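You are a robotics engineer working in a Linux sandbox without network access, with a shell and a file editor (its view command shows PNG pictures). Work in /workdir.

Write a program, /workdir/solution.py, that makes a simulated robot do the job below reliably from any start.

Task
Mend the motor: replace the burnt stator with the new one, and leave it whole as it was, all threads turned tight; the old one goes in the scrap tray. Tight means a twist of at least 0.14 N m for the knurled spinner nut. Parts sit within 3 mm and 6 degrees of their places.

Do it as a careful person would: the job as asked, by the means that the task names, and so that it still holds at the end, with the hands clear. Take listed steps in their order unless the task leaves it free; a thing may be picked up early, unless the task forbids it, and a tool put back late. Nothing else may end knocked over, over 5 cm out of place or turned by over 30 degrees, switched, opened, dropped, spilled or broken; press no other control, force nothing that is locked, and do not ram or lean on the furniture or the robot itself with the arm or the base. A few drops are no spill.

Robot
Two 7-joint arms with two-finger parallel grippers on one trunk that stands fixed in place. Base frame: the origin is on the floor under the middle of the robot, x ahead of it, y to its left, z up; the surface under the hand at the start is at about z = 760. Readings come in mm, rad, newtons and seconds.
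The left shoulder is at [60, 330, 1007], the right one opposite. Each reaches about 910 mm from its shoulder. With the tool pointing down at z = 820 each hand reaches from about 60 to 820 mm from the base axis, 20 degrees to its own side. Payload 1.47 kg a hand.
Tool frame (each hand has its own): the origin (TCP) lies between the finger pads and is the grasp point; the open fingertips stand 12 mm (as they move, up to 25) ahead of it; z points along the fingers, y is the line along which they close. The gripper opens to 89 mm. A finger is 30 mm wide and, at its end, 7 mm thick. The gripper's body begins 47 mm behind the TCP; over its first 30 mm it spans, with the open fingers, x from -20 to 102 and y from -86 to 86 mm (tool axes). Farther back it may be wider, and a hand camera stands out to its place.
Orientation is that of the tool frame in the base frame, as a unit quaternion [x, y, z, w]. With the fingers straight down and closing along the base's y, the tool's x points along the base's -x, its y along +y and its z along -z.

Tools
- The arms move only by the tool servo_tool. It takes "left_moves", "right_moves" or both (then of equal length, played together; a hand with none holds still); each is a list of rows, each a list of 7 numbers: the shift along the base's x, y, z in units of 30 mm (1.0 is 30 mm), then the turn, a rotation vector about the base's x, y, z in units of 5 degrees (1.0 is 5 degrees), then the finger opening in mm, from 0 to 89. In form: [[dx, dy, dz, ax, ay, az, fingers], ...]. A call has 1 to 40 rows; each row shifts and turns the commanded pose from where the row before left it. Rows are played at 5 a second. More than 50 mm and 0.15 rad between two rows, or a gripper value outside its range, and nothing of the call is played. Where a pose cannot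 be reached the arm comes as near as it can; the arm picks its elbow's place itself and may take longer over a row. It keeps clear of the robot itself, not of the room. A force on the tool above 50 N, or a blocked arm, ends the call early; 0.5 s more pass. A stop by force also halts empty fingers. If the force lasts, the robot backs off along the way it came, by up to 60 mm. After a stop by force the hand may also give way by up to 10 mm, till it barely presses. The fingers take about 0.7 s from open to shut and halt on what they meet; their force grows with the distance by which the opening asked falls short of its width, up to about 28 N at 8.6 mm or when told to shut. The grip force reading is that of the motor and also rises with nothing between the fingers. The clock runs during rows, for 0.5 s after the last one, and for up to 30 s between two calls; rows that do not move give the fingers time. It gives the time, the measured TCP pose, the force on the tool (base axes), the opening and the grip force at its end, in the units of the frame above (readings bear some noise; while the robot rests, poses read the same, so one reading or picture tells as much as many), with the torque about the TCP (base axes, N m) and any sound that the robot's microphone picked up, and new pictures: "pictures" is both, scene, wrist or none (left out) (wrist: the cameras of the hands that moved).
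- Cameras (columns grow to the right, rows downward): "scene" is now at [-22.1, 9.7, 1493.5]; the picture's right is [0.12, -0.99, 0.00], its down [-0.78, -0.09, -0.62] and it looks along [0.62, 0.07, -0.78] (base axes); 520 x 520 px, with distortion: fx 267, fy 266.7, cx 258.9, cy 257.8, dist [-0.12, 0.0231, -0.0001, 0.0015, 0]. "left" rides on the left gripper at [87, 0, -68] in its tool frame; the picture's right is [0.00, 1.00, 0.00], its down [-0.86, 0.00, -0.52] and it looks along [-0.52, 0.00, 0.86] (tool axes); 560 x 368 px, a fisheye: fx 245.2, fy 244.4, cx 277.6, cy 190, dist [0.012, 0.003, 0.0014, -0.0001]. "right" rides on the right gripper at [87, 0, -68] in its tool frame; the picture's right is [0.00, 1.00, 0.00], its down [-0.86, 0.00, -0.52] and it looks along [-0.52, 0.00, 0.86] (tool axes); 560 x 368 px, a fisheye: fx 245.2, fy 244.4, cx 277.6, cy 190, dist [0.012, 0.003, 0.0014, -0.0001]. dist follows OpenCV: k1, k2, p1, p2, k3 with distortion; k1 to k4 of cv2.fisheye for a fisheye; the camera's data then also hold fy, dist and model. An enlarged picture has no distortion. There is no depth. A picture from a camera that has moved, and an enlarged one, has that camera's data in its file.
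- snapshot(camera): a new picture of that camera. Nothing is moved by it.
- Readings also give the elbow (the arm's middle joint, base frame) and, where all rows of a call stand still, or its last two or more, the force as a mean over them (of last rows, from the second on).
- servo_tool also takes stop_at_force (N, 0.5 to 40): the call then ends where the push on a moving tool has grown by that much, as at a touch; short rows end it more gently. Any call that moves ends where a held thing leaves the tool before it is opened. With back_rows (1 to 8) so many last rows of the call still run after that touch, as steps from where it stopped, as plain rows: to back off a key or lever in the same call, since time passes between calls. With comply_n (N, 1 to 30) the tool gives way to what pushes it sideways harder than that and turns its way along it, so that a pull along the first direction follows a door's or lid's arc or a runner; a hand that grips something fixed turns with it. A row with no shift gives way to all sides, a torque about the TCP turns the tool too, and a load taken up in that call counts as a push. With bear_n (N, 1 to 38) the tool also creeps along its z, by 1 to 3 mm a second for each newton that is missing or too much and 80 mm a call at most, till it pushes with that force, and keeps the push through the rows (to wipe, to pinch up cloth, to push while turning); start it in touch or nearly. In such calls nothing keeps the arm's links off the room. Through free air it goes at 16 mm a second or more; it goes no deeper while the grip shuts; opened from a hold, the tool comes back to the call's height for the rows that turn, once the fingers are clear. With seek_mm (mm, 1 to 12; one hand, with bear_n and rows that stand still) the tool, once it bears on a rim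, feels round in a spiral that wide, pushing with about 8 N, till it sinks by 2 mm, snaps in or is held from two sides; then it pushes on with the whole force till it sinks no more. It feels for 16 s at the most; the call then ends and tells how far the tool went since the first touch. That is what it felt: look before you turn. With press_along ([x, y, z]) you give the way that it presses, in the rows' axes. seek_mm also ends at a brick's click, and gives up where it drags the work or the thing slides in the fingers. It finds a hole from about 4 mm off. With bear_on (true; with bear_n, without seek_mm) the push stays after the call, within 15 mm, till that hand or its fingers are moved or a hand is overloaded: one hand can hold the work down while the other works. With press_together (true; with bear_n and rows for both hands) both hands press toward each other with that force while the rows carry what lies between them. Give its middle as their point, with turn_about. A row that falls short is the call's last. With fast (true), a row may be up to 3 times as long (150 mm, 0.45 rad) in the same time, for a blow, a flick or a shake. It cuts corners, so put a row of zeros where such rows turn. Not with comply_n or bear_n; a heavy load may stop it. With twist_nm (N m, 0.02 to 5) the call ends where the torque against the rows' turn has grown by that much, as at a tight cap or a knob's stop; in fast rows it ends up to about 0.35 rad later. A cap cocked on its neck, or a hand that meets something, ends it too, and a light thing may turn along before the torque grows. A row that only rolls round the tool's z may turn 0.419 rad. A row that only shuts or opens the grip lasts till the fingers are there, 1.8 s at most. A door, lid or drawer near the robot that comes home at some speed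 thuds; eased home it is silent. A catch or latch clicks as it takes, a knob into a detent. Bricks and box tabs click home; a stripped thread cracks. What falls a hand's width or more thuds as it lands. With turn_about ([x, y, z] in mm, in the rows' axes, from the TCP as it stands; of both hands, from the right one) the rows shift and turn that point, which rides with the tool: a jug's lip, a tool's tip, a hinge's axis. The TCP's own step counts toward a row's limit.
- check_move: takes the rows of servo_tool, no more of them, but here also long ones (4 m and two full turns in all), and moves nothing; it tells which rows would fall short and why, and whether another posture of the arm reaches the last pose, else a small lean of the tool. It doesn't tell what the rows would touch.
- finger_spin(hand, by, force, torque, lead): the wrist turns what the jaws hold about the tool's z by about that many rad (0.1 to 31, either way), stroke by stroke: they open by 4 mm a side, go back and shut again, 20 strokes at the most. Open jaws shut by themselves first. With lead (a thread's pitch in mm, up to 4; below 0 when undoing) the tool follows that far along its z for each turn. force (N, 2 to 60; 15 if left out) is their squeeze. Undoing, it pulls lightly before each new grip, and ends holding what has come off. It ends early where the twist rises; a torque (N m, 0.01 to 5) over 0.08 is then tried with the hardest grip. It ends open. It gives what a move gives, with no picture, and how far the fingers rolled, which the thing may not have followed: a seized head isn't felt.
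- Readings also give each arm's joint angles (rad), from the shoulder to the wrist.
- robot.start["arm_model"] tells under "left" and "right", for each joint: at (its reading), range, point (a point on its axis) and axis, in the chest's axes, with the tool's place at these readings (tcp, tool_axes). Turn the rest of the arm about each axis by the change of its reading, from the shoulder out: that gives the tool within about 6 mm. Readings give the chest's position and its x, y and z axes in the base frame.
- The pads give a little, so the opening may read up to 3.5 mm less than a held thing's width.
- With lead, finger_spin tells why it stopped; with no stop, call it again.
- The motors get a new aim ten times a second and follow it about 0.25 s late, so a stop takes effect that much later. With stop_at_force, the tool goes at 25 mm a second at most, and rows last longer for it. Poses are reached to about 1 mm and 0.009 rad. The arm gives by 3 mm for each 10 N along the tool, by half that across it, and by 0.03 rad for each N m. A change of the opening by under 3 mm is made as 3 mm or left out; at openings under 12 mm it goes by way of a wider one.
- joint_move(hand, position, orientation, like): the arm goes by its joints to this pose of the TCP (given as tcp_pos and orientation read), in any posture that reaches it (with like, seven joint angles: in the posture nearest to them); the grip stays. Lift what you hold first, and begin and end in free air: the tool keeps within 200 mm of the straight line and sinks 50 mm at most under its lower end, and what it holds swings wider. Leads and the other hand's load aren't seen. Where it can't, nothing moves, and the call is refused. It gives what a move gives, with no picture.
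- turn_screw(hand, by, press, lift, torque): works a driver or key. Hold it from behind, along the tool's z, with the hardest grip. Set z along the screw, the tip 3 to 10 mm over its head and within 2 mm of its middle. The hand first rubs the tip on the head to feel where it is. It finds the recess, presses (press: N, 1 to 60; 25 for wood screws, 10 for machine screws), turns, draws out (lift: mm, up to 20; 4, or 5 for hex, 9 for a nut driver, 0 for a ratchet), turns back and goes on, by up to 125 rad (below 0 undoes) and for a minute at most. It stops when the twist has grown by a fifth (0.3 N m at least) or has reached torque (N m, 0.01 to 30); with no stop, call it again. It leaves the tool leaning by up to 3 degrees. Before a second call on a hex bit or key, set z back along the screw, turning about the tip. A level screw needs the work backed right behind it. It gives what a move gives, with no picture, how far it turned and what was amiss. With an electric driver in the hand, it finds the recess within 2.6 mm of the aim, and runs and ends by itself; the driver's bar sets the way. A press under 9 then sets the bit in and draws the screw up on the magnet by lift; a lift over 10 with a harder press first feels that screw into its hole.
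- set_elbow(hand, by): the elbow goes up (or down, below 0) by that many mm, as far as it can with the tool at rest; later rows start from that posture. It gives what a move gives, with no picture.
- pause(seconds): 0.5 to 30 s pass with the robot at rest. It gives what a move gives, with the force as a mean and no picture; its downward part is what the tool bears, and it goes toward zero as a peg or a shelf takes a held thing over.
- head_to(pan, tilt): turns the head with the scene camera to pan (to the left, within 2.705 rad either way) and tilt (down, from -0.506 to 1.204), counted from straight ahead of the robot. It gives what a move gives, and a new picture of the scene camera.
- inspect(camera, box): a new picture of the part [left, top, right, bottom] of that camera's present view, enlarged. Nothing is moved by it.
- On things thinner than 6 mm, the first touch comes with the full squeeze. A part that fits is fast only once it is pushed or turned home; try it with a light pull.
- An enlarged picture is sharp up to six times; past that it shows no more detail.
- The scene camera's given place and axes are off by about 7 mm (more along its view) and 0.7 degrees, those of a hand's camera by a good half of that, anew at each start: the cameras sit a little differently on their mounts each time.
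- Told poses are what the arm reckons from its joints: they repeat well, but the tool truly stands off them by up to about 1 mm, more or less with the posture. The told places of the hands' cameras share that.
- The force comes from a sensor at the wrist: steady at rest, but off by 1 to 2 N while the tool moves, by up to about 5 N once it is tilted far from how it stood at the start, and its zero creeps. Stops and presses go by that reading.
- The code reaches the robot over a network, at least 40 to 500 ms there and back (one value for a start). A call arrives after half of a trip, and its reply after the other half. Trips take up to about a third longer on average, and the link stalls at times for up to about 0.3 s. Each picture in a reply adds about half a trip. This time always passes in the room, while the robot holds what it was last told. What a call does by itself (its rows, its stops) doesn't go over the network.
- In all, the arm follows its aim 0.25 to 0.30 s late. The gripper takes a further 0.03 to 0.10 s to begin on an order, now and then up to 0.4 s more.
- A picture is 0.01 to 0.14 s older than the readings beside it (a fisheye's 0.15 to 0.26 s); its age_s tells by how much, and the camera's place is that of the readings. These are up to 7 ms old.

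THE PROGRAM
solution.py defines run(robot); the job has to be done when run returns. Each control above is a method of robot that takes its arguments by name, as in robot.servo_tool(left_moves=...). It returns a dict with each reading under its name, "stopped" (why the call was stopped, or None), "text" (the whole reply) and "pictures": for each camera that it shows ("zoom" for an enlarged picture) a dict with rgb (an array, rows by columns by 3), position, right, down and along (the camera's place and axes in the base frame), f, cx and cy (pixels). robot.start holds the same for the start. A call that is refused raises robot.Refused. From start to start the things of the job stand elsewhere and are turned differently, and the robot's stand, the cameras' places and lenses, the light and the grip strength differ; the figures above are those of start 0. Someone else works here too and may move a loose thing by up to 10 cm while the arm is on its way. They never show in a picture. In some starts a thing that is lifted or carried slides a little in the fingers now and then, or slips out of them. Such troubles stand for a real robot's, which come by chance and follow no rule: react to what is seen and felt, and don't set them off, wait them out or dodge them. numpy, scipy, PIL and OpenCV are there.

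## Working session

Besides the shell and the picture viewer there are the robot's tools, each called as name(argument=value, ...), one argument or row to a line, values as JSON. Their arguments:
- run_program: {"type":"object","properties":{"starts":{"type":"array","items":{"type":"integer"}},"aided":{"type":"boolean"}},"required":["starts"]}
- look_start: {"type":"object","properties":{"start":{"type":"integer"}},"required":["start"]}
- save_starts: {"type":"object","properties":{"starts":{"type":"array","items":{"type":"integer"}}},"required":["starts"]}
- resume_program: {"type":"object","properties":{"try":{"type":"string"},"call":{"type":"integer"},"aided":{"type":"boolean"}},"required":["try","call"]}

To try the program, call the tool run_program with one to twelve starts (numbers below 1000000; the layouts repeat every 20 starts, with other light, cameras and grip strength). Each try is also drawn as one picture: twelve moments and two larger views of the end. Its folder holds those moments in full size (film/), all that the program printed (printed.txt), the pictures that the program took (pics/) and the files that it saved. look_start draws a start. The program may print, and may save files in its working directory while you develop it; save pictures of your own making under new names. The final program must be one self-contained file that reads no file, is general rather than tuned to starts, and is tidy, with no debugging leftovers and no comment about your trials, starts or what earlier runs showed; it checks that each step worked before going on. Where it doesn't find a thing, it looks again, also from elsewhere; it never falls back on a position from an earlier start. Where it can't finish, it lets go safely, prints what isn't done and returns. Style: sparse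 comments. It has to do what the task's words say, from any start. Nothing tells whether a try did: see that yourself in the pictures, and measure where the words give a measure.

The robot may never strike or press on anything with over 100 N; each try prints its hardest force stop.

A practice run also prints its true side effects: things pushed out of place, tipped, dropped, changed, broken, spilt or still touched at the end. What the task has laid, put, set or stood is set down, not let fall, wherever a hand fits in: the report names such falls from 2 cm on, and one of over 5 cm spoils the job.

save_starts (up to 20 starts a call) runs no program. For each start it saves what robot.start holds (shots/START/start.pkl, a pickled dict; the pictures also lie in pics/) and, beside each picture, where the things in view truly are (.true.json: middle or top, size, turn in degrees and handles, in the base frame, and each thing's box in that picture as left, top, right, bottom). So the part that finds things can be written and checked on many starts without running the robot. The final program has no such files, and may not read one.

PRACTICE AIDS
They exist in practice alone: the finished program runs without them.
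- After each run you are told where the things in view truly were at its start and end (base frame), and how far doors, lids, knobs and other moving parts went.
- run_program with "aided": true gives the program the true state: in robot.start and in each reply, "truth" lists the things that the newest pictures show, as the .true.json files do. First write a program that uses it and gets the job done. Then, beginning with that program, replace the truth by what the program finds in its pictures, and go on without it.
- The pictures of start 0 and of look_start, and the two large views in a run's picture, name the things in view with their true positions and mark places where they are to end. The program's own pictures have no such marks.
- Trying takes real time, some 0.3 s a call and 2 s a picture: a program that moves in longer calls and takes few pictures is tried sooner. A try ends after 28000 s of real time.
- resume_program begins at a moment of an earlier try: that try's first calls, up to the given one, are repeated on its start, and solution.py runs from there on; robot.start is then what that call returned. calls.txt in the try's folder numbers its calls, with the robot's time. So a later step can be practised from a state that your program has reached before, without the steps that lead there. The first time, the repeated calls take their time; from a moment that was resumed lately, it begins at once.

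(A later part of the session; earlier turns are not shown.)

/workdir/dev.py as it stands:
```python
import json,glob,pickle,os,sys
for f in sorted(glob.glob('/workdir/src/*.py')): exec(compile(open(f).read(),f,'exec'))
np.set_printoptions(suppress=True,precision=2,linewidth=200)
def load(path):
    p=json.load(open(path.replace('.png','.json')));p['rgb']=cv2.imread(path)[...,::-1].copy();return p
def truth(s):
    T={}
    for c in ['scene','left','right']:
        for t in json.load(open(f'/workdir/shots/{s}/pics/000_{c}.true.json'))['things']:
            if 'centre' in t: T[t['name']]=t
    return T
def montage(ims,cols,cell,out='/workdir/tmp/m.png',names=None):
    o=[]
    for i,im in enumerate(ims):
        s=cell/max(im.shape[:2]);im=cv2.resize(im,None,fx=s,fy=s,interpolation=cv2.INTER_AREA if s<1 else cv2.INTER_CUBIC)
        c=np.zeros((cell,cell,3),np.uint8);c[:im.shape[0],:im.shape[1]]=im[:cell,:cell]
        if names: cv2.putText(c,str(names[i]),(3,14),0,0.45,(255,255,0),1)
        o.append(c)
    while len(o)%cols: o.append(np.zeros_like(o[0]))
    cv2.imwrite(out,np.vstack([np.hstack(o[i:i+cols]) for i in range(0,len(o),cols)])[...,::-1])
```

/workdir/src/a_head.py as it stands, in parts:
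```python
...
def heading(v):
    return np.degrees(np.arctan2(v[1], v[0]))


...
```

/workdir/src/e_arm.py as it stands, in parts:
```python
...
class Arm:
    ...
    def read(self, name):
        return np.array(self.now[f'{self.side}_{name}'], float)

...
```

```bash
cd /workdir && cat tmp/cal2.py && cat mont.py && cat geo.py && cat shots/0/pics/000_scene.true.json
```

```text
exec(open('/workdir/dev.py').read())
print([ (s,int(np.degrees(st['left_joint angles'][6])),int(np.degrees(st['right_joint angles'][6])),int(st['left_elbow'][2])) for s in range(20) for st in [pickle.load(open(f'shots/{s}/start.pkl','rb'))]])
S=np.array([(1,1),(1,-1),(-1,1),(-1,-1)])
def screws(v,centre,yaw,reach,hx=40,hy=57):
    im,grid=v.plan(centre,reach+80)
    g=im.min(2).astype(np.float32)
    blob=cv2.GaussianBlur(g,(0,0),1.5)-cv2.morphologyEx(g,cv2.MORPH_OPEN,cv2.getStructuringElement(cv2.MORPH_ELLIPSE,(11,11)))
    spread=cv2.GaussianBlur(cv2.dilate(np.clip(blob,0,50),np.ones((5,5),np.uint8)),(0,0),1.5)
    best=(-1,)
    for a in yaw+np.arange(-6,7,2):
        for z in (0.94,0.97,1,1.03,1.06):
            d=np.round(turn(a).apply(np.c_[S*[hx,hy]*z,np.zeros(4)])[:,:2]).astype(int)
            m=sum(spread[80+i:81+i+2*reach,80+j:81+j+2*reach] for i,j in d);k=np.unravel_index(m.argmax(),m.shape)
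            if m[k]>best[0]: best=(m[k],d+k+80)
    out=[]
    for k,(i,j) in enumerate(best[1]):
        im,g=v.plan(grid[i,j],9,.25)
        if not v.sees(v.project(g)).all(): continue
        w=cv2.GaussianBlur(im.mean(2),(0,0),1.5);bg=np.median(w);top=w[20:-20,20:-20].max()
        n,l,st,ce=cv2.connectedComponentsWithStats((w>(bg+top)/2).astype(np.uint8))
        for i in range(1,n):
            if 22<st[i,4]/16<50 and st[i,4]/(st[i,2]*st[i,3])>0.68 and top-bg>20 and abs(st[i,2]-st[i,3])<6: out.append((k,v.project(g[l==i].mean(0))))
    return out
for s,c in ((13,(657,46)),(7,(507,146))):
    fs=sorted(glob.glob(f'runs/013_start{s}/pics/*.png'))[3:14]
    V=[View(load(f)) for f in fs];O=[screws(v,at(c,780),0,25) for v in V]
    print(s,[len(o) for o in O])
    for v,o in list(zip(V,O))[:4]: print('  settle',np.mean([u for k,u in o],0),v.eye,v.pic['age_s'])
    for name,idx in (('full',[3,5,7,9]),('zoom',[4,6,8,10]),('zoom3',[4,6,8])):
        def res(x):
            o=[]
            for i in idx:
                v=V[i];v.place(x[:6])
                for k,u in O[i]:
                    P=at(x[6:8],780)+turn(x[10]).apply([x[8]*S[k,0],x[9]*S[k,1],0]);o+=list((v.project(P)-u)/v.scale(P))
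            return o+list(x[:3]/5*.2)+list(x[3:6]/.008*.2)
        r=least_squares(res,[0,0,0,0,0,0,*c,40,57,0],loss='soft_l1',f_scale=.3);print(name,r.x[:3],np.degrees(r.x[3:6]),r.x[6:],'rms',np.std(r.fun[:-6]).round(2))
import sys,cv2,numpy as np
# mont.py out cols cell files...
out,cols,cell=sys.argv[1],int(sys.argv[2]),int(sys.argv[3]);ims=[]
for f in sys.argv[4:]:
    im=cv2.imread(f);s=cell/max(im.shape[:2]);im=cv2.resize(im,None,fx=s,fy=s,interpolation=cv2.INTER_AREA if s<1 else cv2.INTER_CUBIC)
    c=np.zeros((cell,cell,3),np.uint8);c[:im.shape[0],:im.shape[1]]=im[:cell,:cell]
    cv2.putText(c,f.split('/')[-1][:-4],(3,14),0,0.5,(0,255,255),1);ims.append(c)
while len(ims)%cols: ims.append(np.zeros_like(ims[0]))
cv2.imwrite(out,np.vstack([np.hstack(ims[i:i+cols]) for i in range(0,len(ims),cols)]))
import numpy as np, cv2, json, pickle
def project(pic,P):
    P=np.atleast_2d(np.asarray(P,float))-np.asarray(pic['position'])
    x,y,z=P@np.asarray(pic['right']),P@np.asarray(pic['down']),P@np.asarray(pic['along'])
    f=pic['f'];fy=pic.get('fy',f);m=pic.get('model')
    if m=='fisheye':
        r=np.hypot(x,y);th=np.arctan2(r,z);k=pic['dist']
        td=th*(1+k[0]*th**2+k[1]*th**4+k[2]*th**6+k[3]*th**8);s=td/np.maximum(r,1e-9)
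        u,v=x*s,y*s
    else:
        u,v=x/z,y/z
        if m=='radial':
            k=pic['dist'];r2=u*u+v*v;g=1+k[0]*r2+k[1]*r2**2+k[4]*r2**3
            u,v=u*g+2*k[2]*u*v+k[3]*(r2+2*u*u),v*g+k[2]*(r2+2*v*v)+2*k[3]*u*v
    return np.stack([f*u+pic['cx'],fy*v+pic['cy']],-1)
def ortho(pic,x0,x1,y0,y1,z,res=1.0):
    xs=np.arange(x1,x0,-res);ys=np.arange(y1,y0,-res)
    X,Y=np.meshgrid(xs,ys,indexing='ij')
    uv=project(pic,np.stack([X.ravel(),Y.ravel(),np.full(X.size,z)],-1)).reshape(X.shape+(2,)).astype(np.float32)
    return cv2.remap(pic['rgb'],uv[...,0],uv[...,1],cv2.INTER_CUBIC)
def load(path):
    p=json.load(open(path.replace('.png','.json')));p['rgb']=cv2.imread(path)[...,::-1].copy();return p
def truth(s):
    T={}
    for c in ['scene','left','right']:
        for t in json.load(open(f'shots/{s}/pics/000_{c}.true.json'))['things']:
            if 'centre' in t: T[t['name']]=t
    return T
{"time_s": 0.0, "things": [{"name": "new stator", "centre": [460.0, 29.0, 777.0], "size": [41.0, 41.0, 16.0], "yaw": -173.0, "tilt": 0, "foot_top_z": [769.0, 785.0], "box": [264, 276, 276, 289]}, {"name": "motor bell", "centre": [557.0, 146.0, 831.0], "size": [48.0, 48.0, 25.0], "yaw": -90.0, "tilt": 0, "foot_top_z": [819.0, 844.0], "box": [231, 237, 245, 252]}, {"name": "long carbon propeller", "centre": [557.0, 146.0, 849.0], "size": [216.0, 23.0, 11.0], "yaw": -90.0, "tilt": 0, "foot_top_z": [844.0, 855.0], "box": [206, 236, 272, 245]}, {"name": "red drive washer", "centre": [557.0, 146.0, 859.0], "size": [22.0, 22.0, 8.0], "yaw": -90.0, "tilt": 0, "foot_top_z": [855.0, 863.0]}, {"name": "knurled spinner nut", "centre": [557.0, 146.0, 877.0], "size": [24.0, 24.0, 28.0], "yaw": -90.0, "tilt": 0, "foot_top_z": [863.0, 891.0], "box": [234, 231, 241, 240]}, {"name": "scrap tray",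 "top": [577.0, -116.0, 773.0], "size": [94.0, 78.0], "yaw": -90.0}, {"name": "scrap tray", "centre": [577.0, -116.0, 781.0], "size": [100.0, 84.0, 24.0], "yaw": -90.0, "tilt": 0, "foot_top_z": [769.0, 793.0], "box": [301, 245, 332, 270]}, {"name": "lid", "centre": [734.0, -105.0, 866.0], "size": [118.0, 118.0, 10.0], "yaw": -90.0, "tilt": 0, "foot_top_z": [861.0, 871.0], "box": [300, 196, 331, 220]}, {"name": "propeller tub", "centre": [734.0, -105.0, 814.0], "size": [110.0, 110.0, 107.0], "yaw": -90.0, "tilt": 0, "foot_top_z": [760.0, 867.0], "box": [299, 212, 324, 239]}, {"name": "thrust stand", "centre": [557.0, 146.0, 821.0], "size": [130.0, 96.0, 104.0], "yaw": -90.0, "tilt": 0, "foot_top_z": [769.0, 873.0], "box": [217, 241, 260, 268]}, {"name": "teal kit board", "centre": [557.0, 146.0, 764.0], "size": [660.0, 200.0, 9.0], "yaw": -90.0, "tilt": 0, "foot_top_z": [760.0, 769.0], "box": [139, 227, 337, 292]}]}
```

```bash
cd /workdir && ls runs/007_start0/pics | grep png | tr '\n' ' '; ls runs/008_start0/pics | grep png | tr '\n' ' '; cd runs/007_start0/pics; python ../../../mont.py /workdir/tmp/m.png 4 380 047*.png 051*.png 056*.png 059*.png 063*.png 068*.png 072*.png 077*.png 080*.png 084*.png 089*.png 093*.png
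```

```text
047_zoom.png 051_zoom.png 056_zoom.png 059_zoom.png 063_zoom.png 068_zoom.png 072_zoom.png 077_zoom.png 080_zoom.png 084_zoom.png 089_zoom.png 093_zoom.png 097_zoom.png 101_zoom.png 104_zoom.png 110_zoom.png 114_zoom.png 118_zoom.png 122_zoom.png 125_zoom.png 131_zoom.png 132_left.png 133_zoom.png 134_zoom.png 142_zoom.png 147_zoom.png 150_zoom.png 153_zoom.png 156_zoom.png 177_zoom.png 199_zoom.png 212_zoom.png 243_zoom.png 
```

View /workdir/tmp/m.png

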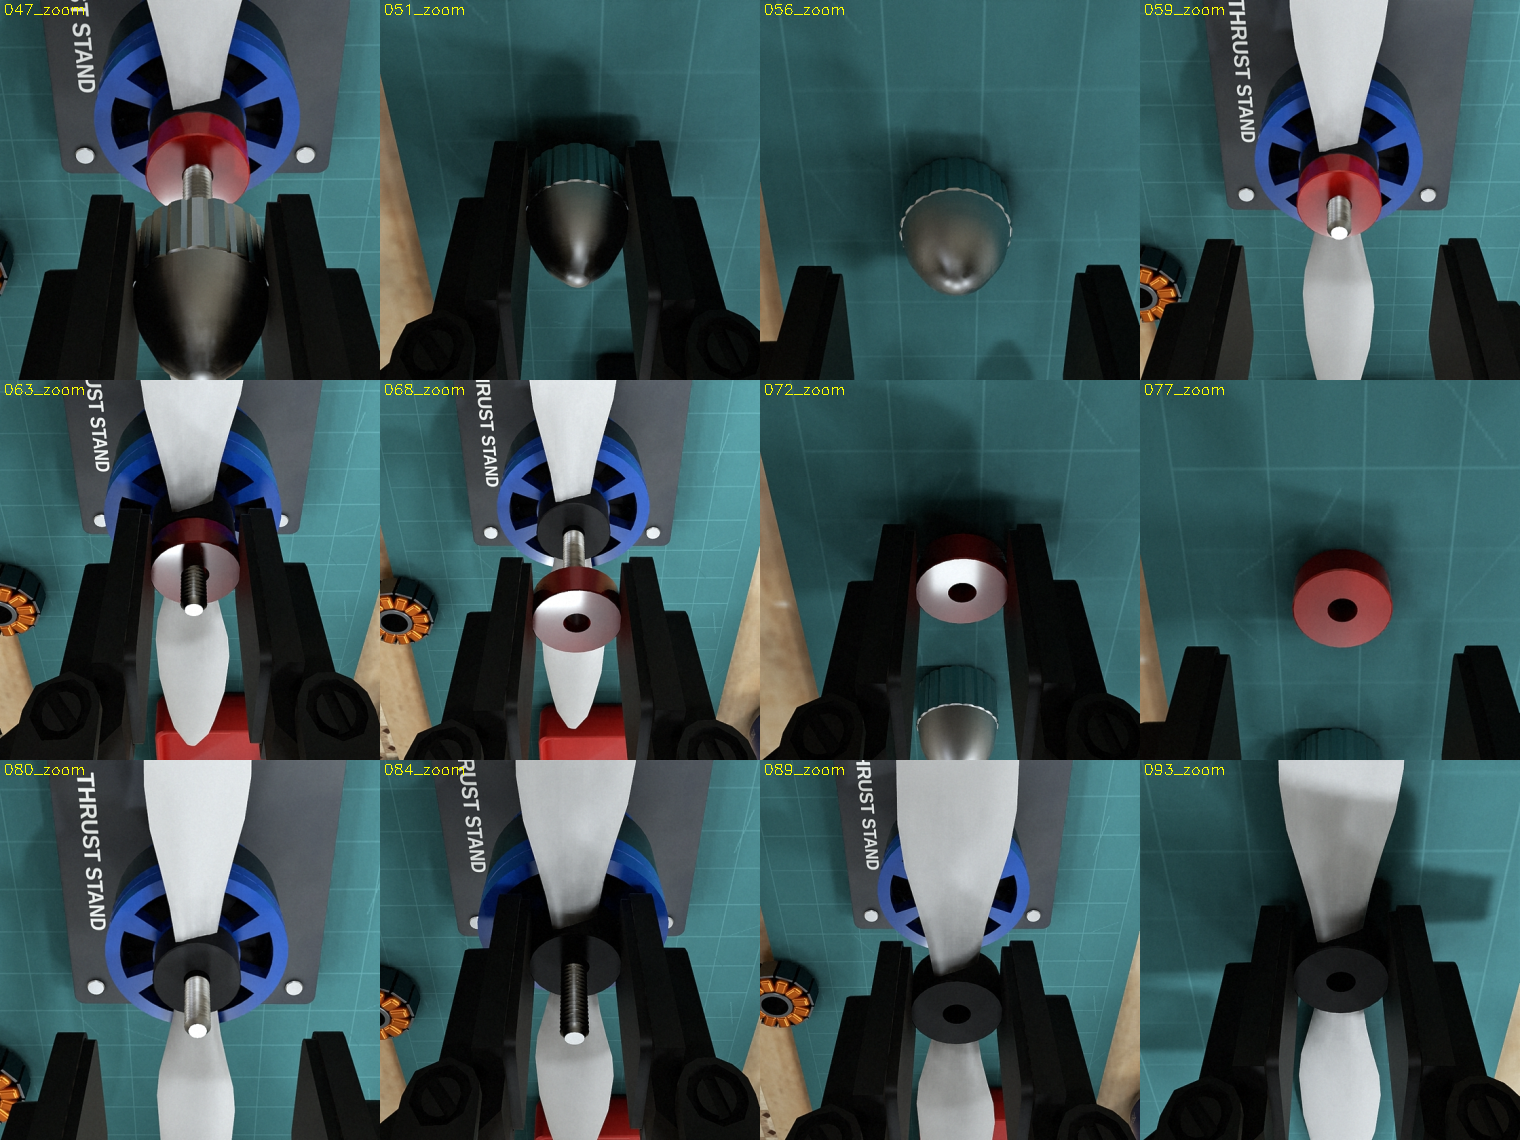

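```bash
cd /workdir/runs/007_start0/pics; python ../../../mont.py /workdir/tmp/m.png 4 380 097*.png 101*.png 104*.png 110*.png 114*.png 118*.png 122*.png 125*.png 131*.png 133*.png ../../008_start0/pics/{142,147,150,153,156,177}*.png
```

```text
(no output)
```

View /workdir/tmp/m.png

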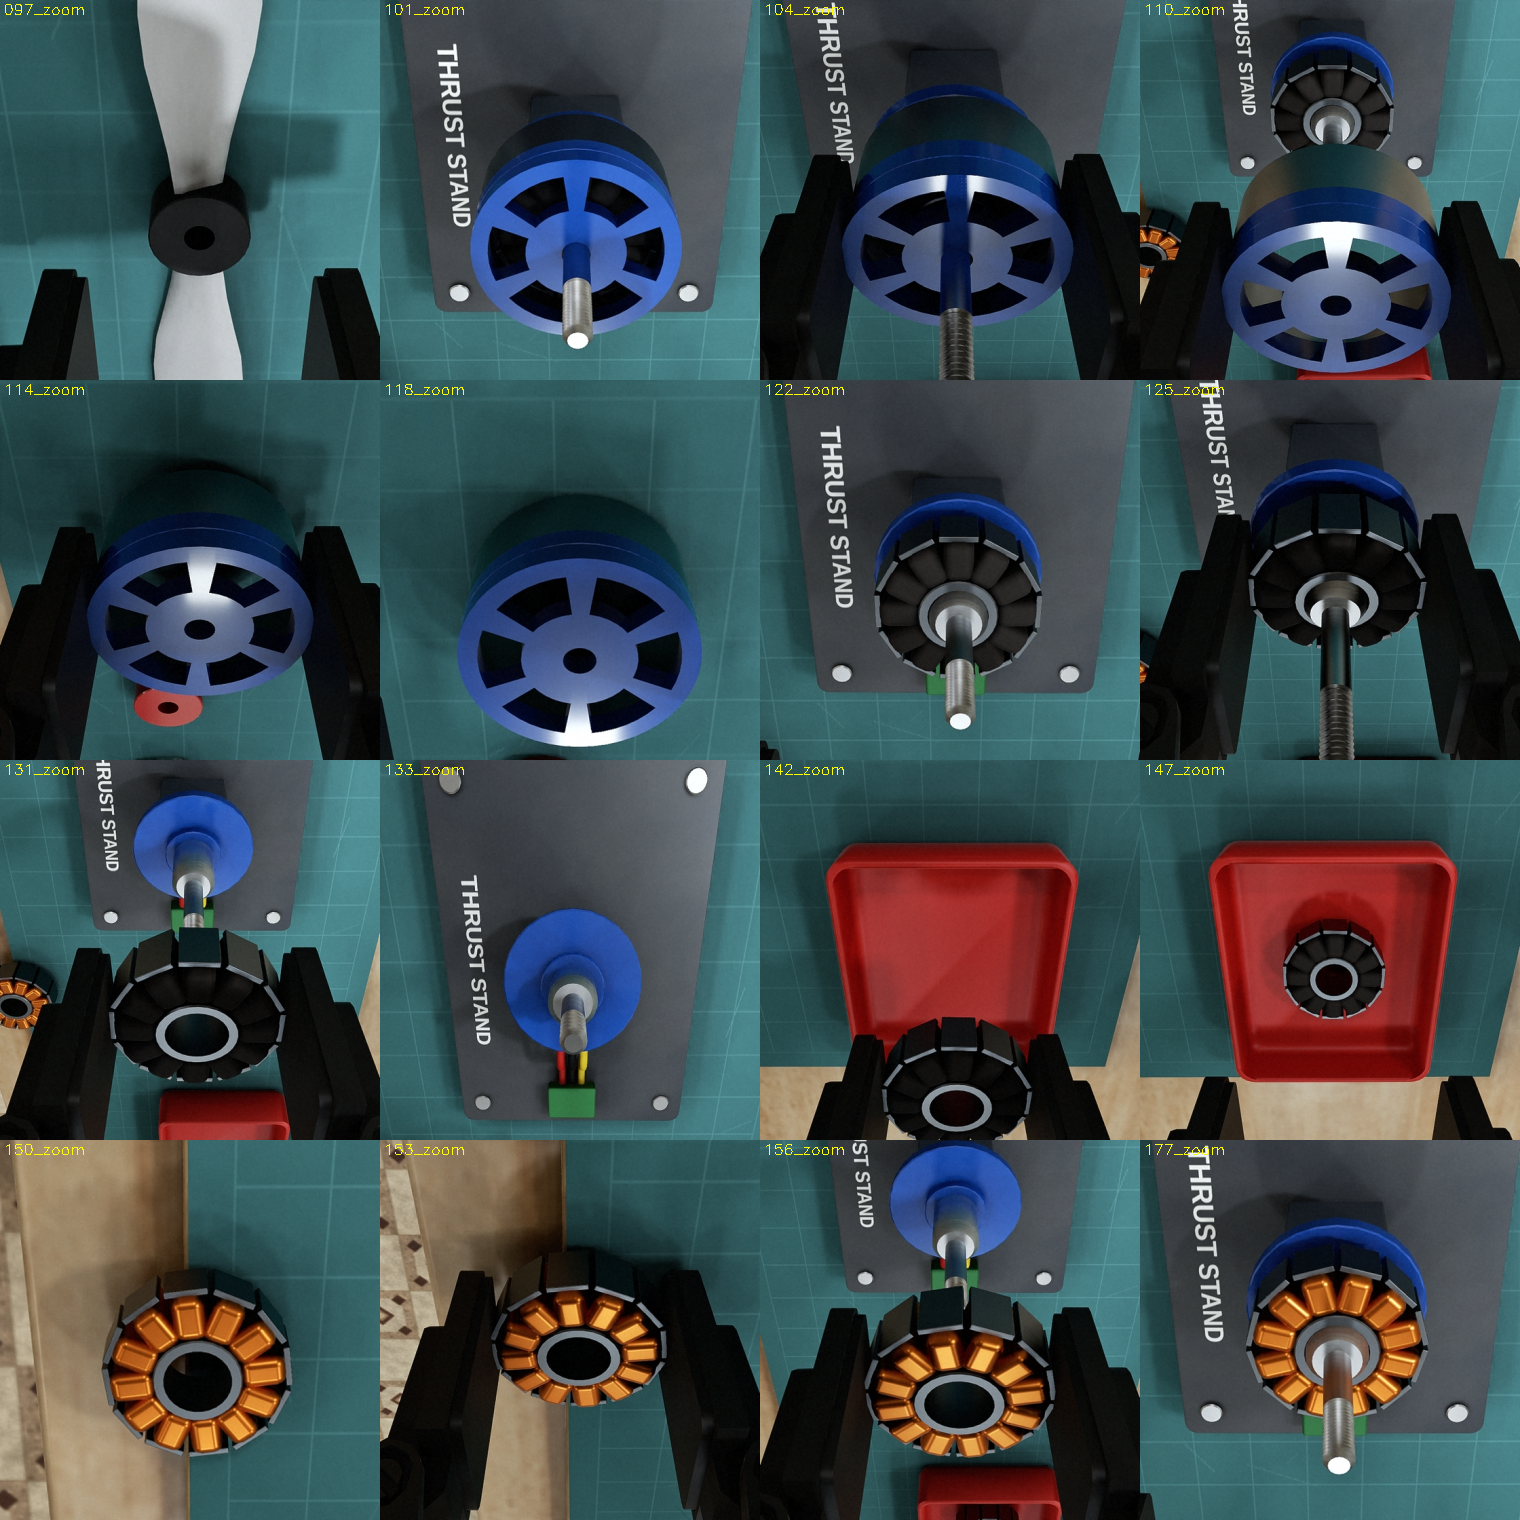

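```bash
cd /workdir; python mont.py tmp/m.png 5 330 $(for i in $(seq 0 19); do echo shots/$i/pics/000_scene.png; done); cat > tmp/t1.py <<'E'
exec(open('/workdir/dev.py').read())
for s in range(20):
    T=truth(s);st=pickle.load(open(f'shots/{s}/start.pkl','rb'))
    c=np.array(T['thrust stand']['centre'])
    def d(n): 
        return (np.round(np.array(T[n]['centre'])[:2]-c[:2]).astype(int).tolist(),int(T[n]['yaw'])) if n in T else None
    print(s,c[:2],T['thrust stand']['yaw'],'new',d('new stator'),'tray',d('scrap tray'),'L',np.round(st['left_tcp_pos']).astype(int),'R',np.round(st['right_tcp_pos']).astype(int),np.round(st['head pan, tilt'],2), int(np.degrees(st['left_joint angles'][6])),int(np.degrees(st['right_joint angles'][6])), round(heading(Rot.from_quat(st['left_orientation']).apply([-1,0,0]))),round(heading(Rot.from_quat(st['right_orientation']).apply([-1,0,0]))))
E
python tmp/t1.py
```

```text
0 [557. 146.] -90.0 new ([-97, -117], -173) tray ([20, -262], -90) L [ 379  266 1116] R [ 441 -140 1053] [0.12 0.9 ] -154 -144 0 0
1 [507. 146.] -90.0 new ([-68, -104], -164) tray ([-19, -211], -125) L [ 421  266 1115] R [ 387  -60 1110] [0.11 0.93] -153 -140 0 0
2 [657. 246.] -90.0 new ([-95, -46], 101) tray None L [ 403  351 1054] R [ 386  -70 1130] [0.22 0.8 ] 150 -141 0 0
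3 [457. 196.] -90.0 new ([-19, -156], 120) tray ([20, -262], -90) L [ 378  267 1105] R [ 460  -50 1135] [0.13 0.93] -152 -144 0 0
4 [507. 196.] -90.0 new ([45, -117], 136) tray ([20, -262], -90) L [ 438  379 1139] R [ 460  -42 1112] [0.2  0.91] 149 -143 0 0Traceback (most recent call last):
  File "/workdir/tmp/t1.py", line 4, in <module>
    c=np.array(T['thrust stand']['centre'])
               ~^^^^^^^^^^^^^^^^
KeyError: 'thrust stand'
```

View /workdir/tmp/m.png

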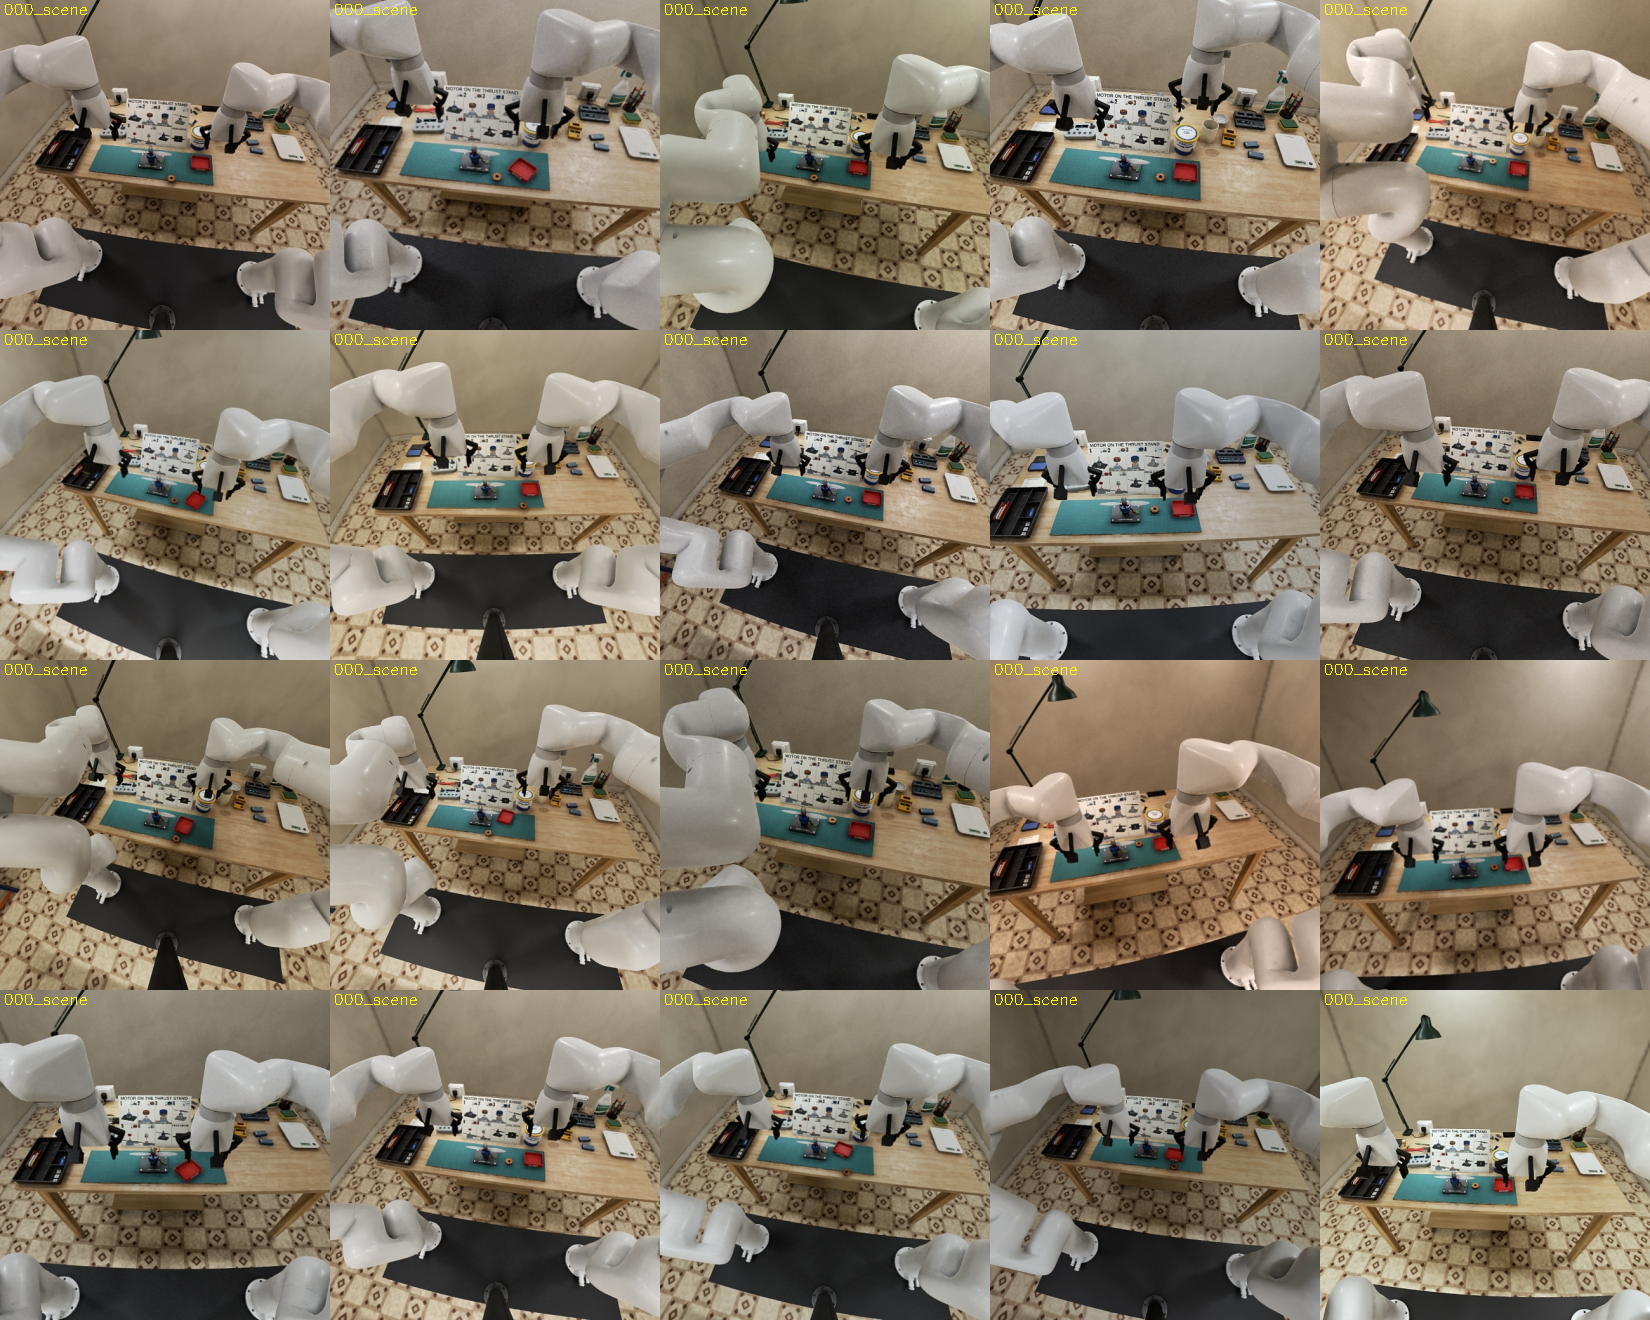

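```bash
cd /workdir; cat > tmp/t1.py <<'E'
exec(open('/workdir/dev.py').read())
for s in range(20):
    T=truth(s);st=pickle.load(open(f'shots/{s}/start.pkl','rb'))
    c=np.array([T[n]['centre'] for n in ('thrust stand','teal kit board','motor bell','long carbon propeller','knurled spinner nut') if n in T][0])
    def d(n): 
        return (np.round(np.array(T[n]['centre'])[:2]-c[:2]).astype(int).tolist(),int(T[n]['yaw'])) if n in T else None
    print(s,c[:2],'new',d('new stator'),'tray',d('scrap tray'),'prop',d('long carbon propeller'),'L',np.round(st['left_tcp_pos']).astype(int),'R',np.round(st['right_tcp_pos']).astype(int), np.degrees(st['left_joint angles']).round().astype(int),np.round(st['left_elbow']).astype(int))
print(st.keys()); print(st['arm_model']['left'])
E
python tmp/t1.py
```

```text
0 [557. 146.] new ([-97, -117], -173) tray ([20, -262], -90) prop ([0, 0], -90) L [ 379  266 1116] R [ 441 -140 1053] [  45  -32  -23  119  -12   91 -155] [  -6  427 1280]
1 [507. 146.] new ([-68, -104], -164) tray ([-19, -211], -125) prop ([0, 0], -90) L [ 421  266 1115] R [ 387  -60 1110] [  60  -28  -37  113  -17   91 -153] [  37  433 1285]
2 [657. 246.] new ([-95, -46], 101) tray None prop ([0, 0], -90) L [ 403  351 1054] R [ 386  -70 1130] [-62 -40  43 126  26  86 151] [  18  172 1256]
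3 [457. 196.] new ([-19, -156], 120) tray ([20, -262], -90) prop ([0, 0], -90) L [ 378  267 1105] R [ 460  -50 1135] [  50  -34  -27  121  -15   90 -153] [  -2  442 1276]
4 [507. 196.] new ([45, -117], 136) tray ([20, -262], -90) prop ([0, 0], -90) L [ 438  379 1139] R [ 460  -42 1112] [-78 -32  49 105  24  97 149] [  72  199 1274]
5 [607. 246.] new ([-63, -108], -46) tray ([-30, -222], 158) prop ([0, 0], -90) L [ 336  318 1137] R [ 390  -33 1066] [  60  -48  -31  120  -23  103 -147] [ -11  505 1237]
6 [507.  46.] new ([-93, -209], -88) tray ([20, -262], -90) prop ([0, 0], -90) L [ 368  134 1140] R [ 361 -151 1121] [  54  -21  -16  109   -6   92 -142] [  37  386 1298]
7 [507. 146.] new ([-18, -135], -56) tray ([20, -262], -90) prop ([0, 0], -90) L [ 386  256 1055] R [ 385  -69 1094] [  66  -39  -38  128  -23   85 -143] [  28  484 1260]
8 [557.  96.] new ([20, -131], -125) tray ([20, -262], -90) prop ([0, 0], -90) L [ 414  206 1076] R [ 379  -98 1089] [  85  -35  -48  118  -26   88 -136] [  87  474 1266]
9 [607. 146.] new ([-51, -168], 69) tray ([20, -262], -90) prop ([0, 0], -90) L [ 326  218 1128] R [ 371 -125 1137] [  71  -43  -28  121  -19   98 -133] [  30  495 1253]
10 [457. 196.] new ([-93, -133], 99) tray ([0, -159], -11) prop ([0, 0], -90) L [ 430  385 1067] R [ 462  -28 1044] [-56 -27  38 120  16  82 156] [  33  232 1287]
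11 [607. 196.] new ([-98, -62], 81) tray ([43, -146], -15) prop ([0, 0], -90) L [ 417  385 1103] R [ 457  -70 1130] [-55 -29  35 116  16  88 155] [  26  228 1285]
12 [557. 246.] new ([55, -123], -71) tray ([20, -262], -90) prop ([0, 0], -90) L [ 365  345 1109] R [ 463    2 1077] [-63 -46  36 121  25  98 147] [   6  153 1240]
13 [657.  46.] new ([48, -131], 10) tray None prop ([0, 0], -90) L [ 442  135 1045] R [ 344 -188 1128] [  62  -12  -32  114   -6   76 -148] [  78  356 1303]
14 [607.  46.] new ([8, -158], -29) tray ([20, -262], -90) prop ([0, 0], -90) L [ 430  171 1065] R [ 362 -150 1115] [  66  -19  -36  116  -11   80 -147] [  65  394 1298]
15 [607.  46.] new ([96, -6], -176) tray ([-34, -160], -51) prop ([0, 0], -90) L [ 350  175 1121] R [ 373 -120 1083] [  64  -32  -25  117  -13   92 -138] [  30  441 1282]
16 [507. 146.] new ([-12, -131], -64) tray ([20, -262], -90) prop ([0, 0], -90) L [ 374  272 1093] R [ 381  -92 1126] [  47  -35  -26  124  -14   88 -154] [ -11  442 1274]
17 [557. 146.] new ([-109, -182], -108) tray ([39, -151], -109) prop ([0, 0], -90) L [ 360  291 1092] R [ 376 -109 1115] [  84  -58  -41  123  -35  104 -131] [  70  560 1196]
18 [607. 146.] new ([-88, -167], -129) tray ([-1, -168], -95) prop ([0, 0], -90) L [ 411  212 1053] R [ 383  -80 1065] [  92  -43  -52  122  -32   88 -131] [ 107  505 1244]
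19 [657. 196.] new ([10, -108], -34) tray None prop ([0, 0], -90) L [ 379  319 1141] R [ 381  -91 1118] [  63  -41  -37  114  -23  101 -151] [  15  488 1255]
dict_keys(['stopped', 'text', 't', 'left_tcp_pos', 'left_orientation', 'left_ft_force', 'left_moment', 'left_width', 'left_grip_force', 'left_joint angles', 'left_elbow', 'right_tcp_pos', 'right_orientation', 'right_ft_force', 'right_moment', 'right_width', 'right_grip_force', 'right_joint angles', 'right_elbow', 'chest position', 'chest axes', 'head pan, tilt', 'pictures', 'arm_model'])
{'at': [1.10183, -0.71733, -0.63897, 1.98165, -0.40963, 1.75545, -2.62969], 'range': [[-3.05433, 3.05433], [-2.02458, 2.05949], [-3.05433, 3.05433], [-0.05236, 3.15905], [-3.05433, 3.05433], [-1.65806, 3.10669], [-3.05433, 3.05433]], 'point': [[60.0, 330.0, 0.0], [60.0, 330.0, 0.0], [-27.1, 501.8, 220.8], [15.2, 487.6, 248.5], [312.6, 356.0, 381.0], [312.6, 356.0, 381.0], [378.7, 318.8, 283.9]], 'axis': [[0.0, 0.0, -1.0], [0.892, 0.452, 0.0], [0.2972, -0.5864, -0.7535], [0.5128, 0.7637, -0.3921], [-0.8571, 0.4816, -0.1829], [0.49, 0.8717, -0.0006], [0.0009, 0.0001, 1.0]], 'slides': [False, False, False, False, False, False, False], 'tcp': [378.6, 318.7, 134.1], 'tool_axes': [[-1.0, 0.0002, 0.0009], [0.0002, 1.0, -0.0001], [-0.0009, -0.0001, -1.0]]}
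```

```bash
cd /workdir; ls runs/008_start0 runs/013_start7; cat runs/008_start0/printed.txt | cut -c1-170 | tail -75; cat runs/007_start0/pics/068_zoom.json
```

```text
runs/008_start0:
calls.txt
film
film.png
pics
printed.txt
solution.py

runs/013_start7:
calls.txt
film
film.png
pics
printed.txt
solution.py
627 -116 every row is in reach
677 -66 left hand would fall short: row 1 (row 1: the arm is stretched; short by 12.0 mm and 0.0 rad; no clear posture reaches the last pose from here; it does with the t
627 -216 left hand would fall short: row 1 (row 1: the arm is stretched; short by 85.0 mm and 0.0 rad; no clear posture reaches the last pose from here; it does with the 
657 -30 every row is in reach
700 -20 left hand would fall short: row 1 (row 1: the arm is stretched; short by 7.0 mm and 0.0 rad; no clear posture reaches the last pose from here; it does with the to
tray t 153.1 p [577.6, -115.6, 799.9] err [0.6 0.4 0. ] ypr [-89.8   0.2  -0. ] F [0.5, -0.3, 0.4] M [0.04, 0.05, 0.0] w 40.8 g 27.6 j7 2.201 stopped in row 4 (left h 
new t 162.8 p [460.3, 29.3, 796.2] err [0.3 0.3 0.2] ypr [-89.9   0.   -0. ] F [0.5, 0.0, 0.3] M [0.01, 0.06, 0.0] w 40.8 g 27.7 j7 2.384  
   TRUTH [('w stator', [558.0, 145.0, 887.0], -169.0, 1), ('t stator', [577.0, -114.0, 781.0], -91.0, 0)]
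stator (2, 0) from [2.1 0.1] left 19.2 at [3.  0.5] [0.2 0.1 0.5]
stator (1, 0) from [0.8 0. ] left 17.9 at [0.3 0.5] [-0.6  0.  -0.3]
stator (0, 1) from [0.  0.3] left 0.3 at [-0.1  0.3] [0.2 0.1 0. ]
stator (0, 0) from [ 0.7 -0.2] left 17.0 at [-0.2  0.2] [-0.1  0.5  0. ]
   TRUTH [('w stator', [557.0, 146.0, 828.0], -165.0, 0), ('t stator', [577.0, -114.0, 781.0], -91.0, 0), ('st stand', [557.0, 146.0, 821.0], -90.0, 0)]
bell (1.5, 0) from [0.4 0. ] left 18.0 at [0.4 0. ] [-3.3  1.2  2.1]
bell (0, 1) from [0.1 1. ] left 18.0 at [-0.3  0.9] [ 0.1 -1.1  1.3]
bell (0, 0) from [ 0.5 -0.1] left 18.1 at [0.2 0.2] [0.  0.  0.8]
   TRUTH [('tor bell', [556.0, 146.0, 831.0], -90.0, 0)]
prop (0, 0) from [0.1 0. ] left -0.7 at [-0.1 -0.2] [0.  0.1 1.1]
   TRUTH [('ropeller', [557.0, 146.0, 849.0], -90.0, 0), ('ller tub', [734.0, -105.0, 814.0], -90.0, 0)]
washer (2, 0) from [ 1.8 -0.2] left 17.7 at [2.5 0.8] [-0.1  0.   0.7]
washer (1.4, 0) from [ 1.6 -0.6] left 17.7 at [ 2.3 -0.8] [-0.1  0.   0.7]
washer (0.8, 0) from [ 0.1 -0.2] left 2.0 at [ 0.4 -0.1] [ 0.1 -0.3  0.4]
washer (0, -1.4) from [-0.7 -1.1] left 17.6 at [ 0.4 -1.7] [ 0.3 -0.3  0.7]
washer (0, 0) from [ 0.7 -0.1] left 16.3 at [ 0.6 -0.1] [-0.2  0.1  0.3]
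   TRUTH [('e washer', [557.0, 146.0, 859.0], -91.0, 0)]
nut on t 275.3 p [556.4, 145.5, 897.3] err [ 0.  -0.1  0. ] ypr [-40.7   0.1  -0.1] F [-0.1, -0.1, 0.7] M [0.02, 0.02, 0.0] w 23.2 g 28.6 j7 2.82 stopped in row 7 (left h
{"position": [556.2, 232.4, 973.2], "right": [1.0, 0.0014, -0.0009], "down": [0.0017, -0.8546, 0.5193], "along": [0.0001, -0.5193, -0.8546], "f": 718.2, "cx": 280.2, "cy": 129.4, "age_s": 0.246}
```

```bash
cd /workdir; awk '/^def run/{p=1} p' runs/008_start0/solution.py | tail -32; echo ------; awk '/^def run/{p=1} p' runs/007_start0/solution.py | head -24; head -30 runs/007_start0/printed.txt | cut -c1-150; python -c "
import cv2,glob
for f in sorted(glob.glob('runs/007_start0/pics/0[5-7]*.png')+glob.glob('runs/013_start7/pics/*.png'))[:14]: print(f,cv2.imread(f).shape)"
```

```text
def run(robot):
    L=Arm(robot,'left'); c=np.array([556.8,145.8]);L.R=down(270)
    for x,y in ((627,-116),(677,-66),(627,-216),(657,-30),(700,-20)):
        r=robot.check_move(left_moves=[[(x-L.p[0])/30,(y-L.p[1])/30,(800-L.p[2])/30,0,0,0,0]]);print(x,y,r['text'][:330].replace('\n',' '))
    L.go([577,-116,860]);zoom(L,[577,-116,780],70)
    L.go([577,-116,803]);L.by([0,0,-8],step=2,stop_at_force=3);L.show('tray')
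    L.go(w=50);L.by([0,0,80]);zoom(L,[577,-116,780],70)
    L.go([460,29,890],down(270),w=60);zoom(L,[460,29,780],40)
    L.go([460,29,796]);L.go(w=0);L.show('new');zoom(L,[460,29,780],40)
    L.go([460,29,907]);L.go([*c,907]);tr(zoom(L,[*c,880],40),['stator'])
    def insert(name,zseat,zs,offs):
        for o in offs:
            L.go([*(c+o),zs]);fine(L,c+o);p=L.pos
            L.go([*L.p[:2],zseat-2],step=3,stop_at_force=5);print(name,o,'from',np.round(p[:2]-c,1),'left',round(L.pos[2]-zseat,1),'at',np.round(L.pos[:2]-c,1),L.force)
            if o is not offs[-1]: L.go([*L.p[:2],zs],step=15)
    insert('stator',847,870,[(2,0),(1,0),(0,1),(0,0)])
    L.go(w=55);L.go([*c,915]);tr(zoom(L,[*c,840],40),['stator','stand'])
    for name,xy,z,w,zseat,zs,offs in (('bell',(512.5,420.4),801.2,48,851,884,[(1.5,0),(0,1),(0,0)]),('prop',(607.2,360.4),795.4,22,870.5,903,[(0,0)]),('washer',(502.9,354.9),794.9,22,881,902,[(2,0),(1.4,0),(0.8,0),(0,-1.4),(0,0)]),('nut',(501.6,296),795.4,24,895,903,[(0,0)])):
        L.go([*xy,915],w=w+16);L.go([*xy,z]);fine(L,xy);L.go(w=0);L.go([*xy,915]);L.go([*c,915])
        if name=='nut': break
        insert(name,zseat,zs,offs)
        L.go(w=w+14);L.go([*c,915]);tr(zoom(L,[*c,850],40),[name])
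    L.rows(roll(L,np.degrees(2.85-L.j7)));L.go([*c,903]);fine(L,c)
    L.go([*L.p[:2],888],step=2,stop_at_force=4);L.show('nut on')
------
def run(robot):
    L=Arm(robot,'left'); c=np.array([557,146.]);L.R=down(270)
    park(L,c+[-55,150],26,40)
    for name,foot,gz,w,xy in (('washer',855,856,22,(-55,210)),('prop',844,845.5,22,(50,215)),('bell',819,828,48,(-45,275)),('stator',820,823,41,(20,-260))):
        L.go([*c,915],w=w+16)
        tr(zoom(L,[*c,foot+10],45),N)
        z=gz+tip(w)
        L.go([*c,z]);L.show(name+' at')
        L.go(w=0);L.show('grip')
        zoom(L,[*c,foot+10],40)
        for i in range(3):
            L.by([0,0,3],step=1.5);L.show('pull')
        L.go([*c,z+880-foot],step=8);L.show('off')
        tr(zoom(L,[*c,875],45),N)
        if name!='stator': park(L,c+xy,z-foot,w+16)
    L.by([0,-60,0],pictures='wrist')
    zoom(L,[*c,840],45)
low t 73.7 p [501.8, 296.1, 799.9] err [-0.2  0.1 -0.1] ypr [-89.9   0.   -0. ] F [-0.1, -0.1, -0.1] M [0.0, -0.03, -0.01] w 23.2 g 27.8 j7 1.356  
   TRUTH [('new stator', [460.0, 29.0, 777.0], -173.0, 0), ('motor bell', [557.0, 147.0, 831.0], -90.0, 0), ('long carbon propeller', [557.0, 147.0, 8
set t 75.5 p [501.6, 296.0, 795.4] err [-0.4 -0.   0. ] ypr [-90.   0.  -0.] F [0.3, -0.3, 0.1] M [0.01, 0.04, 0.0] w 23.2 g 28.2 j7 1.346 stopped in 
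   TRUTH [('new stator', [460.0, 29.0, 777.0], -173.0, 0), ('motor bell', [557.0, 147.0, 831.0], -90.0, 0), ('long carbon propeller', [557.0, 147.0, 8
   TRUTH [('new stator', [460.0, 29.0, 777.0], -173.0, 0), ('motor bell', [557.0, 147.0, 831.0], -90.0, 0), ('long carbon propeller', [557.0, 147.0, 8
washer at t 81.7 p [556.6, 145.8, 880.6] err [-0.4 -0.2 -0.3] ypr [-90.    0.2  -0. ] F [0.3, 0.0, 0.2] M [0.01, 0.05, -0.01] w 39.7 g 0.0 j7 1.67  
grip t 82.8 p [556.5, 145.7, 880.9] err [-0.5 -0.3 -0. ] ypr [-90.   0.  -0.] F [-0.3, 0.0, 0.6] M [0.05, 0.02, 0.0] w 21.9 g 27.9 j7 1.672  
pull t 84.1 p [556.7, 145.6, 883.9] err [-0.3 -0.4 -0. ] ypr [-90.   0.  -0.] F [0.4, 0.2, -0.1] M [-0.02, 0.05, -0.01] w 21.9 g 28.5 j7 1.676  
pull t 85.2 p [557.0, 145.7, 886.7] err [ 0.  -0.3 -0.2] ypr [-90.    0.2  -0. ] F [-1.1, -0.2, -0.1] M [0.01, 0.01, -0.01] w 21.9 g 27.6 j7 1.677  
pull t 86.3 p [556.9, 146.0, 890.0] err [-0.1  0.   0.1] ypr [-90.   0.  -0.] F [0.0, 0.0, -0.1] M [0.01, 0.03, -0.01] w 21.9 g 28.4 j7 1.681  
off t 87.6 p [556.8, 145.6, 905.8] err [-0.2 -0.4 -0.1] ypr [-90.   0.  -0.] F [0.3, 0.0, 0.0] M [0.01, 0.04, 0.0] w 21.9 g 27.6 j7 1.698  
   TRUTH [('new stator', [460.0, 29.0, 777.0], -173.0, 0), ('motor bell', [557.0, 147.0, 831.0], -90.0, 0), ('long carbon propeller', [557.0, 147.0, 8
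low t 91.6 p [502.9, 355.4, 800.1] err [ 0.9 -0.6  0.2] ypr [-89.8   0.   -0. ] F [0.3, -0.1, -0.2] M [0.02, 0.03, 0.0] w 21.9 g 27.5 j7 1.196  
   TRUTH [('new stator', [460.0, 29.0, 777.0], -173.0, 0), ('motor bell', [557.0, 147.0, 831.0], -90.0, 0), ('long carbon propeller', [557.0, 147.0, 8
set t 93.4 p [502.9, 354.9, 794.9] err [ 0.9 -1.1  0. ] ypr [-90.   0.  -0.] F [0.3, -0.1, 0.5] M [0.01, 0.03, 0.01] w 21.9 g 28.1 j7 1.183 stopped in
   TRUTH [('new stator', [460.0, 29.0, 777.0], -173.0, 0), ('motor bell', [557.0, 147.0, 831.0], -90.0, 0), ('long carbon propeller', [557.0, 147.0, 8
   TRUTH [('new stator', [460.0, 29.0, 777.0], -173.0, 0), ('motor bell', [557.0, 147.0, 831.0], -90.0, 0), ('long carbon propeller', [557.0, 147.0, 8
prop at t 100.3 p [557.1, 145.4, 871.0] err [ 0.1 -0.6  0.6] ypr [-89.8   0.2  -0. ] F [0.3, 0.0, -0.4] M [0.01, 0.04, -0.01] w 38.1 g 0.1 j7 1.651  
grip t 101.6 p [556.7, 145.4, 870.8] err [-0.3 -0.6  0.4] ypr [-90.    0.2  -0. ] F [0.1, 0.1, 0.3] M [0.01, 0.03, 0.0] w 21.9 g 27.7 j7 1.651  
pull t 102.9 p [556.6, 145.5, 873.2] err [-0.4 -0.5 -0.2] ypr [-90.   0.  -0.] F [0.4, 0.0, -0.2] M [0.0, 0.06, -0.01] w 21.9 g 27.5 j7 1.655  
pull t 104.0 p [556.7, 145.7, 876.6] err [-0.3 -0.3  0.2] ypr [-90.   0.  -0.] F [0.1, -0.3, -0.2] M [0.04, 0.03, -0.01] w 21.9 g 27.7 j7 1.658  
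pull t 105.1 p [556.8, 145.5, 879.7] err [-0.2 -0.5  0.3] ypr [-90.   0.  -0.] F [0.2, 0.0, 0.0] M [0.02, 0.05, -0.01] w 21.9 g 27.5 j7 1.662  
off t 106.6 p [556.8, 145.8, 906.8] err [-0.2 -0.2  0.4] ypr [-90.   0.  -0.] F [0.1, 0.0, 0.0] M [0.0, 0.01, -0.01] w 21.9 g 27.9 j7 1.691  
   TRUTH [('new stator', [460.0, 29.0, 777.0], -173.0, 0), ('motor bell', [557.0, 147.0, 831.0], -90.0, 0), ('long carbon propeller', [557.0, 146.0, 8
low t 109.8 p [607.4, 360.5, 801.0] err [ 0.4 -0.5  0.6] ypr [-90.   -0.1  -0.1] F [0.1, 0.1, -0.2] M [-0.01, 0.01, 0.0] w 21.9 g 27.7 j7 1.127  
   TRUTH [('new stator', [460.0, 29.0, 777.0], -173.0, 0), ('motor bell', [557.0, 147.0, 831.0], -90.0, 0), ('long carbon propeller', [607.0, 361.0, 7
set t 111.7 p [607.2, 360.4, 795.4] err [ 0.2 -0.6  0. ] ypr [-90.    0.1   0.1] F [0.1, -0.1, 0.0] M [0.01, 0.01, 0.0] w 21.9 g 28.0 j7 1.124 stopped
   TRUTH [('new stator', [460.0, 29.0, 777.0], -173.0, 0), ('motor bell', [557.0, 147.0, 831.0], -90.0, 0), ('long carbon propeller', [607.0, 361.0, 7
   TRUTH [('new stator', [460.0, 29.0, 777.0], -173.0, 0), ('motor bell', [557.0, 147.0, 831.0], -90.0, 0), ('long carbon propeller', [607.0, 361.0, 7
bell at t 118.0 p [557.1, 146.4, 851.5] err [0.1 0.4 0.6] ypr [-89.8   0.   -0. ] F [0.5, 0.3, 0.2] M [-0.03, 0.07, -0.01] w 64.0 g 0.1 j7 1.641  
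runs/007_start0/pics/051_zoom.png (560, 560, 3)
runs/007_start0/pics/056_zoom.png (560, 560, 3)
runs/007_start0/pics/059_zoom.png (560, 560, 3)
runs/007_start0/pics/063_zoom.png (560, 560, 3)
runs/007_start0/pics/068_zoom.png (560, 560, 3)
runs/007_start0/pics/072_zoom.png (560, 560, 3)
runs/007_start0/pics/077_zoom.png (560, 560, 3)
runs/013_start7/pics/000_left.png (368, 560, 3)
runs/013_start7/pics/000_right.png (368, 560, 3)
runs/013_start7/pics/000_scene.png (520, 520, 3)
runs/013_start7/pics/002_left.png (368, 560, 3)
runs/013_start7/pics/003_left.png (368, 560, 3)
runs/013_start7/pics/004_left.png (368, 560, 3)
runs/013_start7/pics/007_left.png (368, 560, 3)
```

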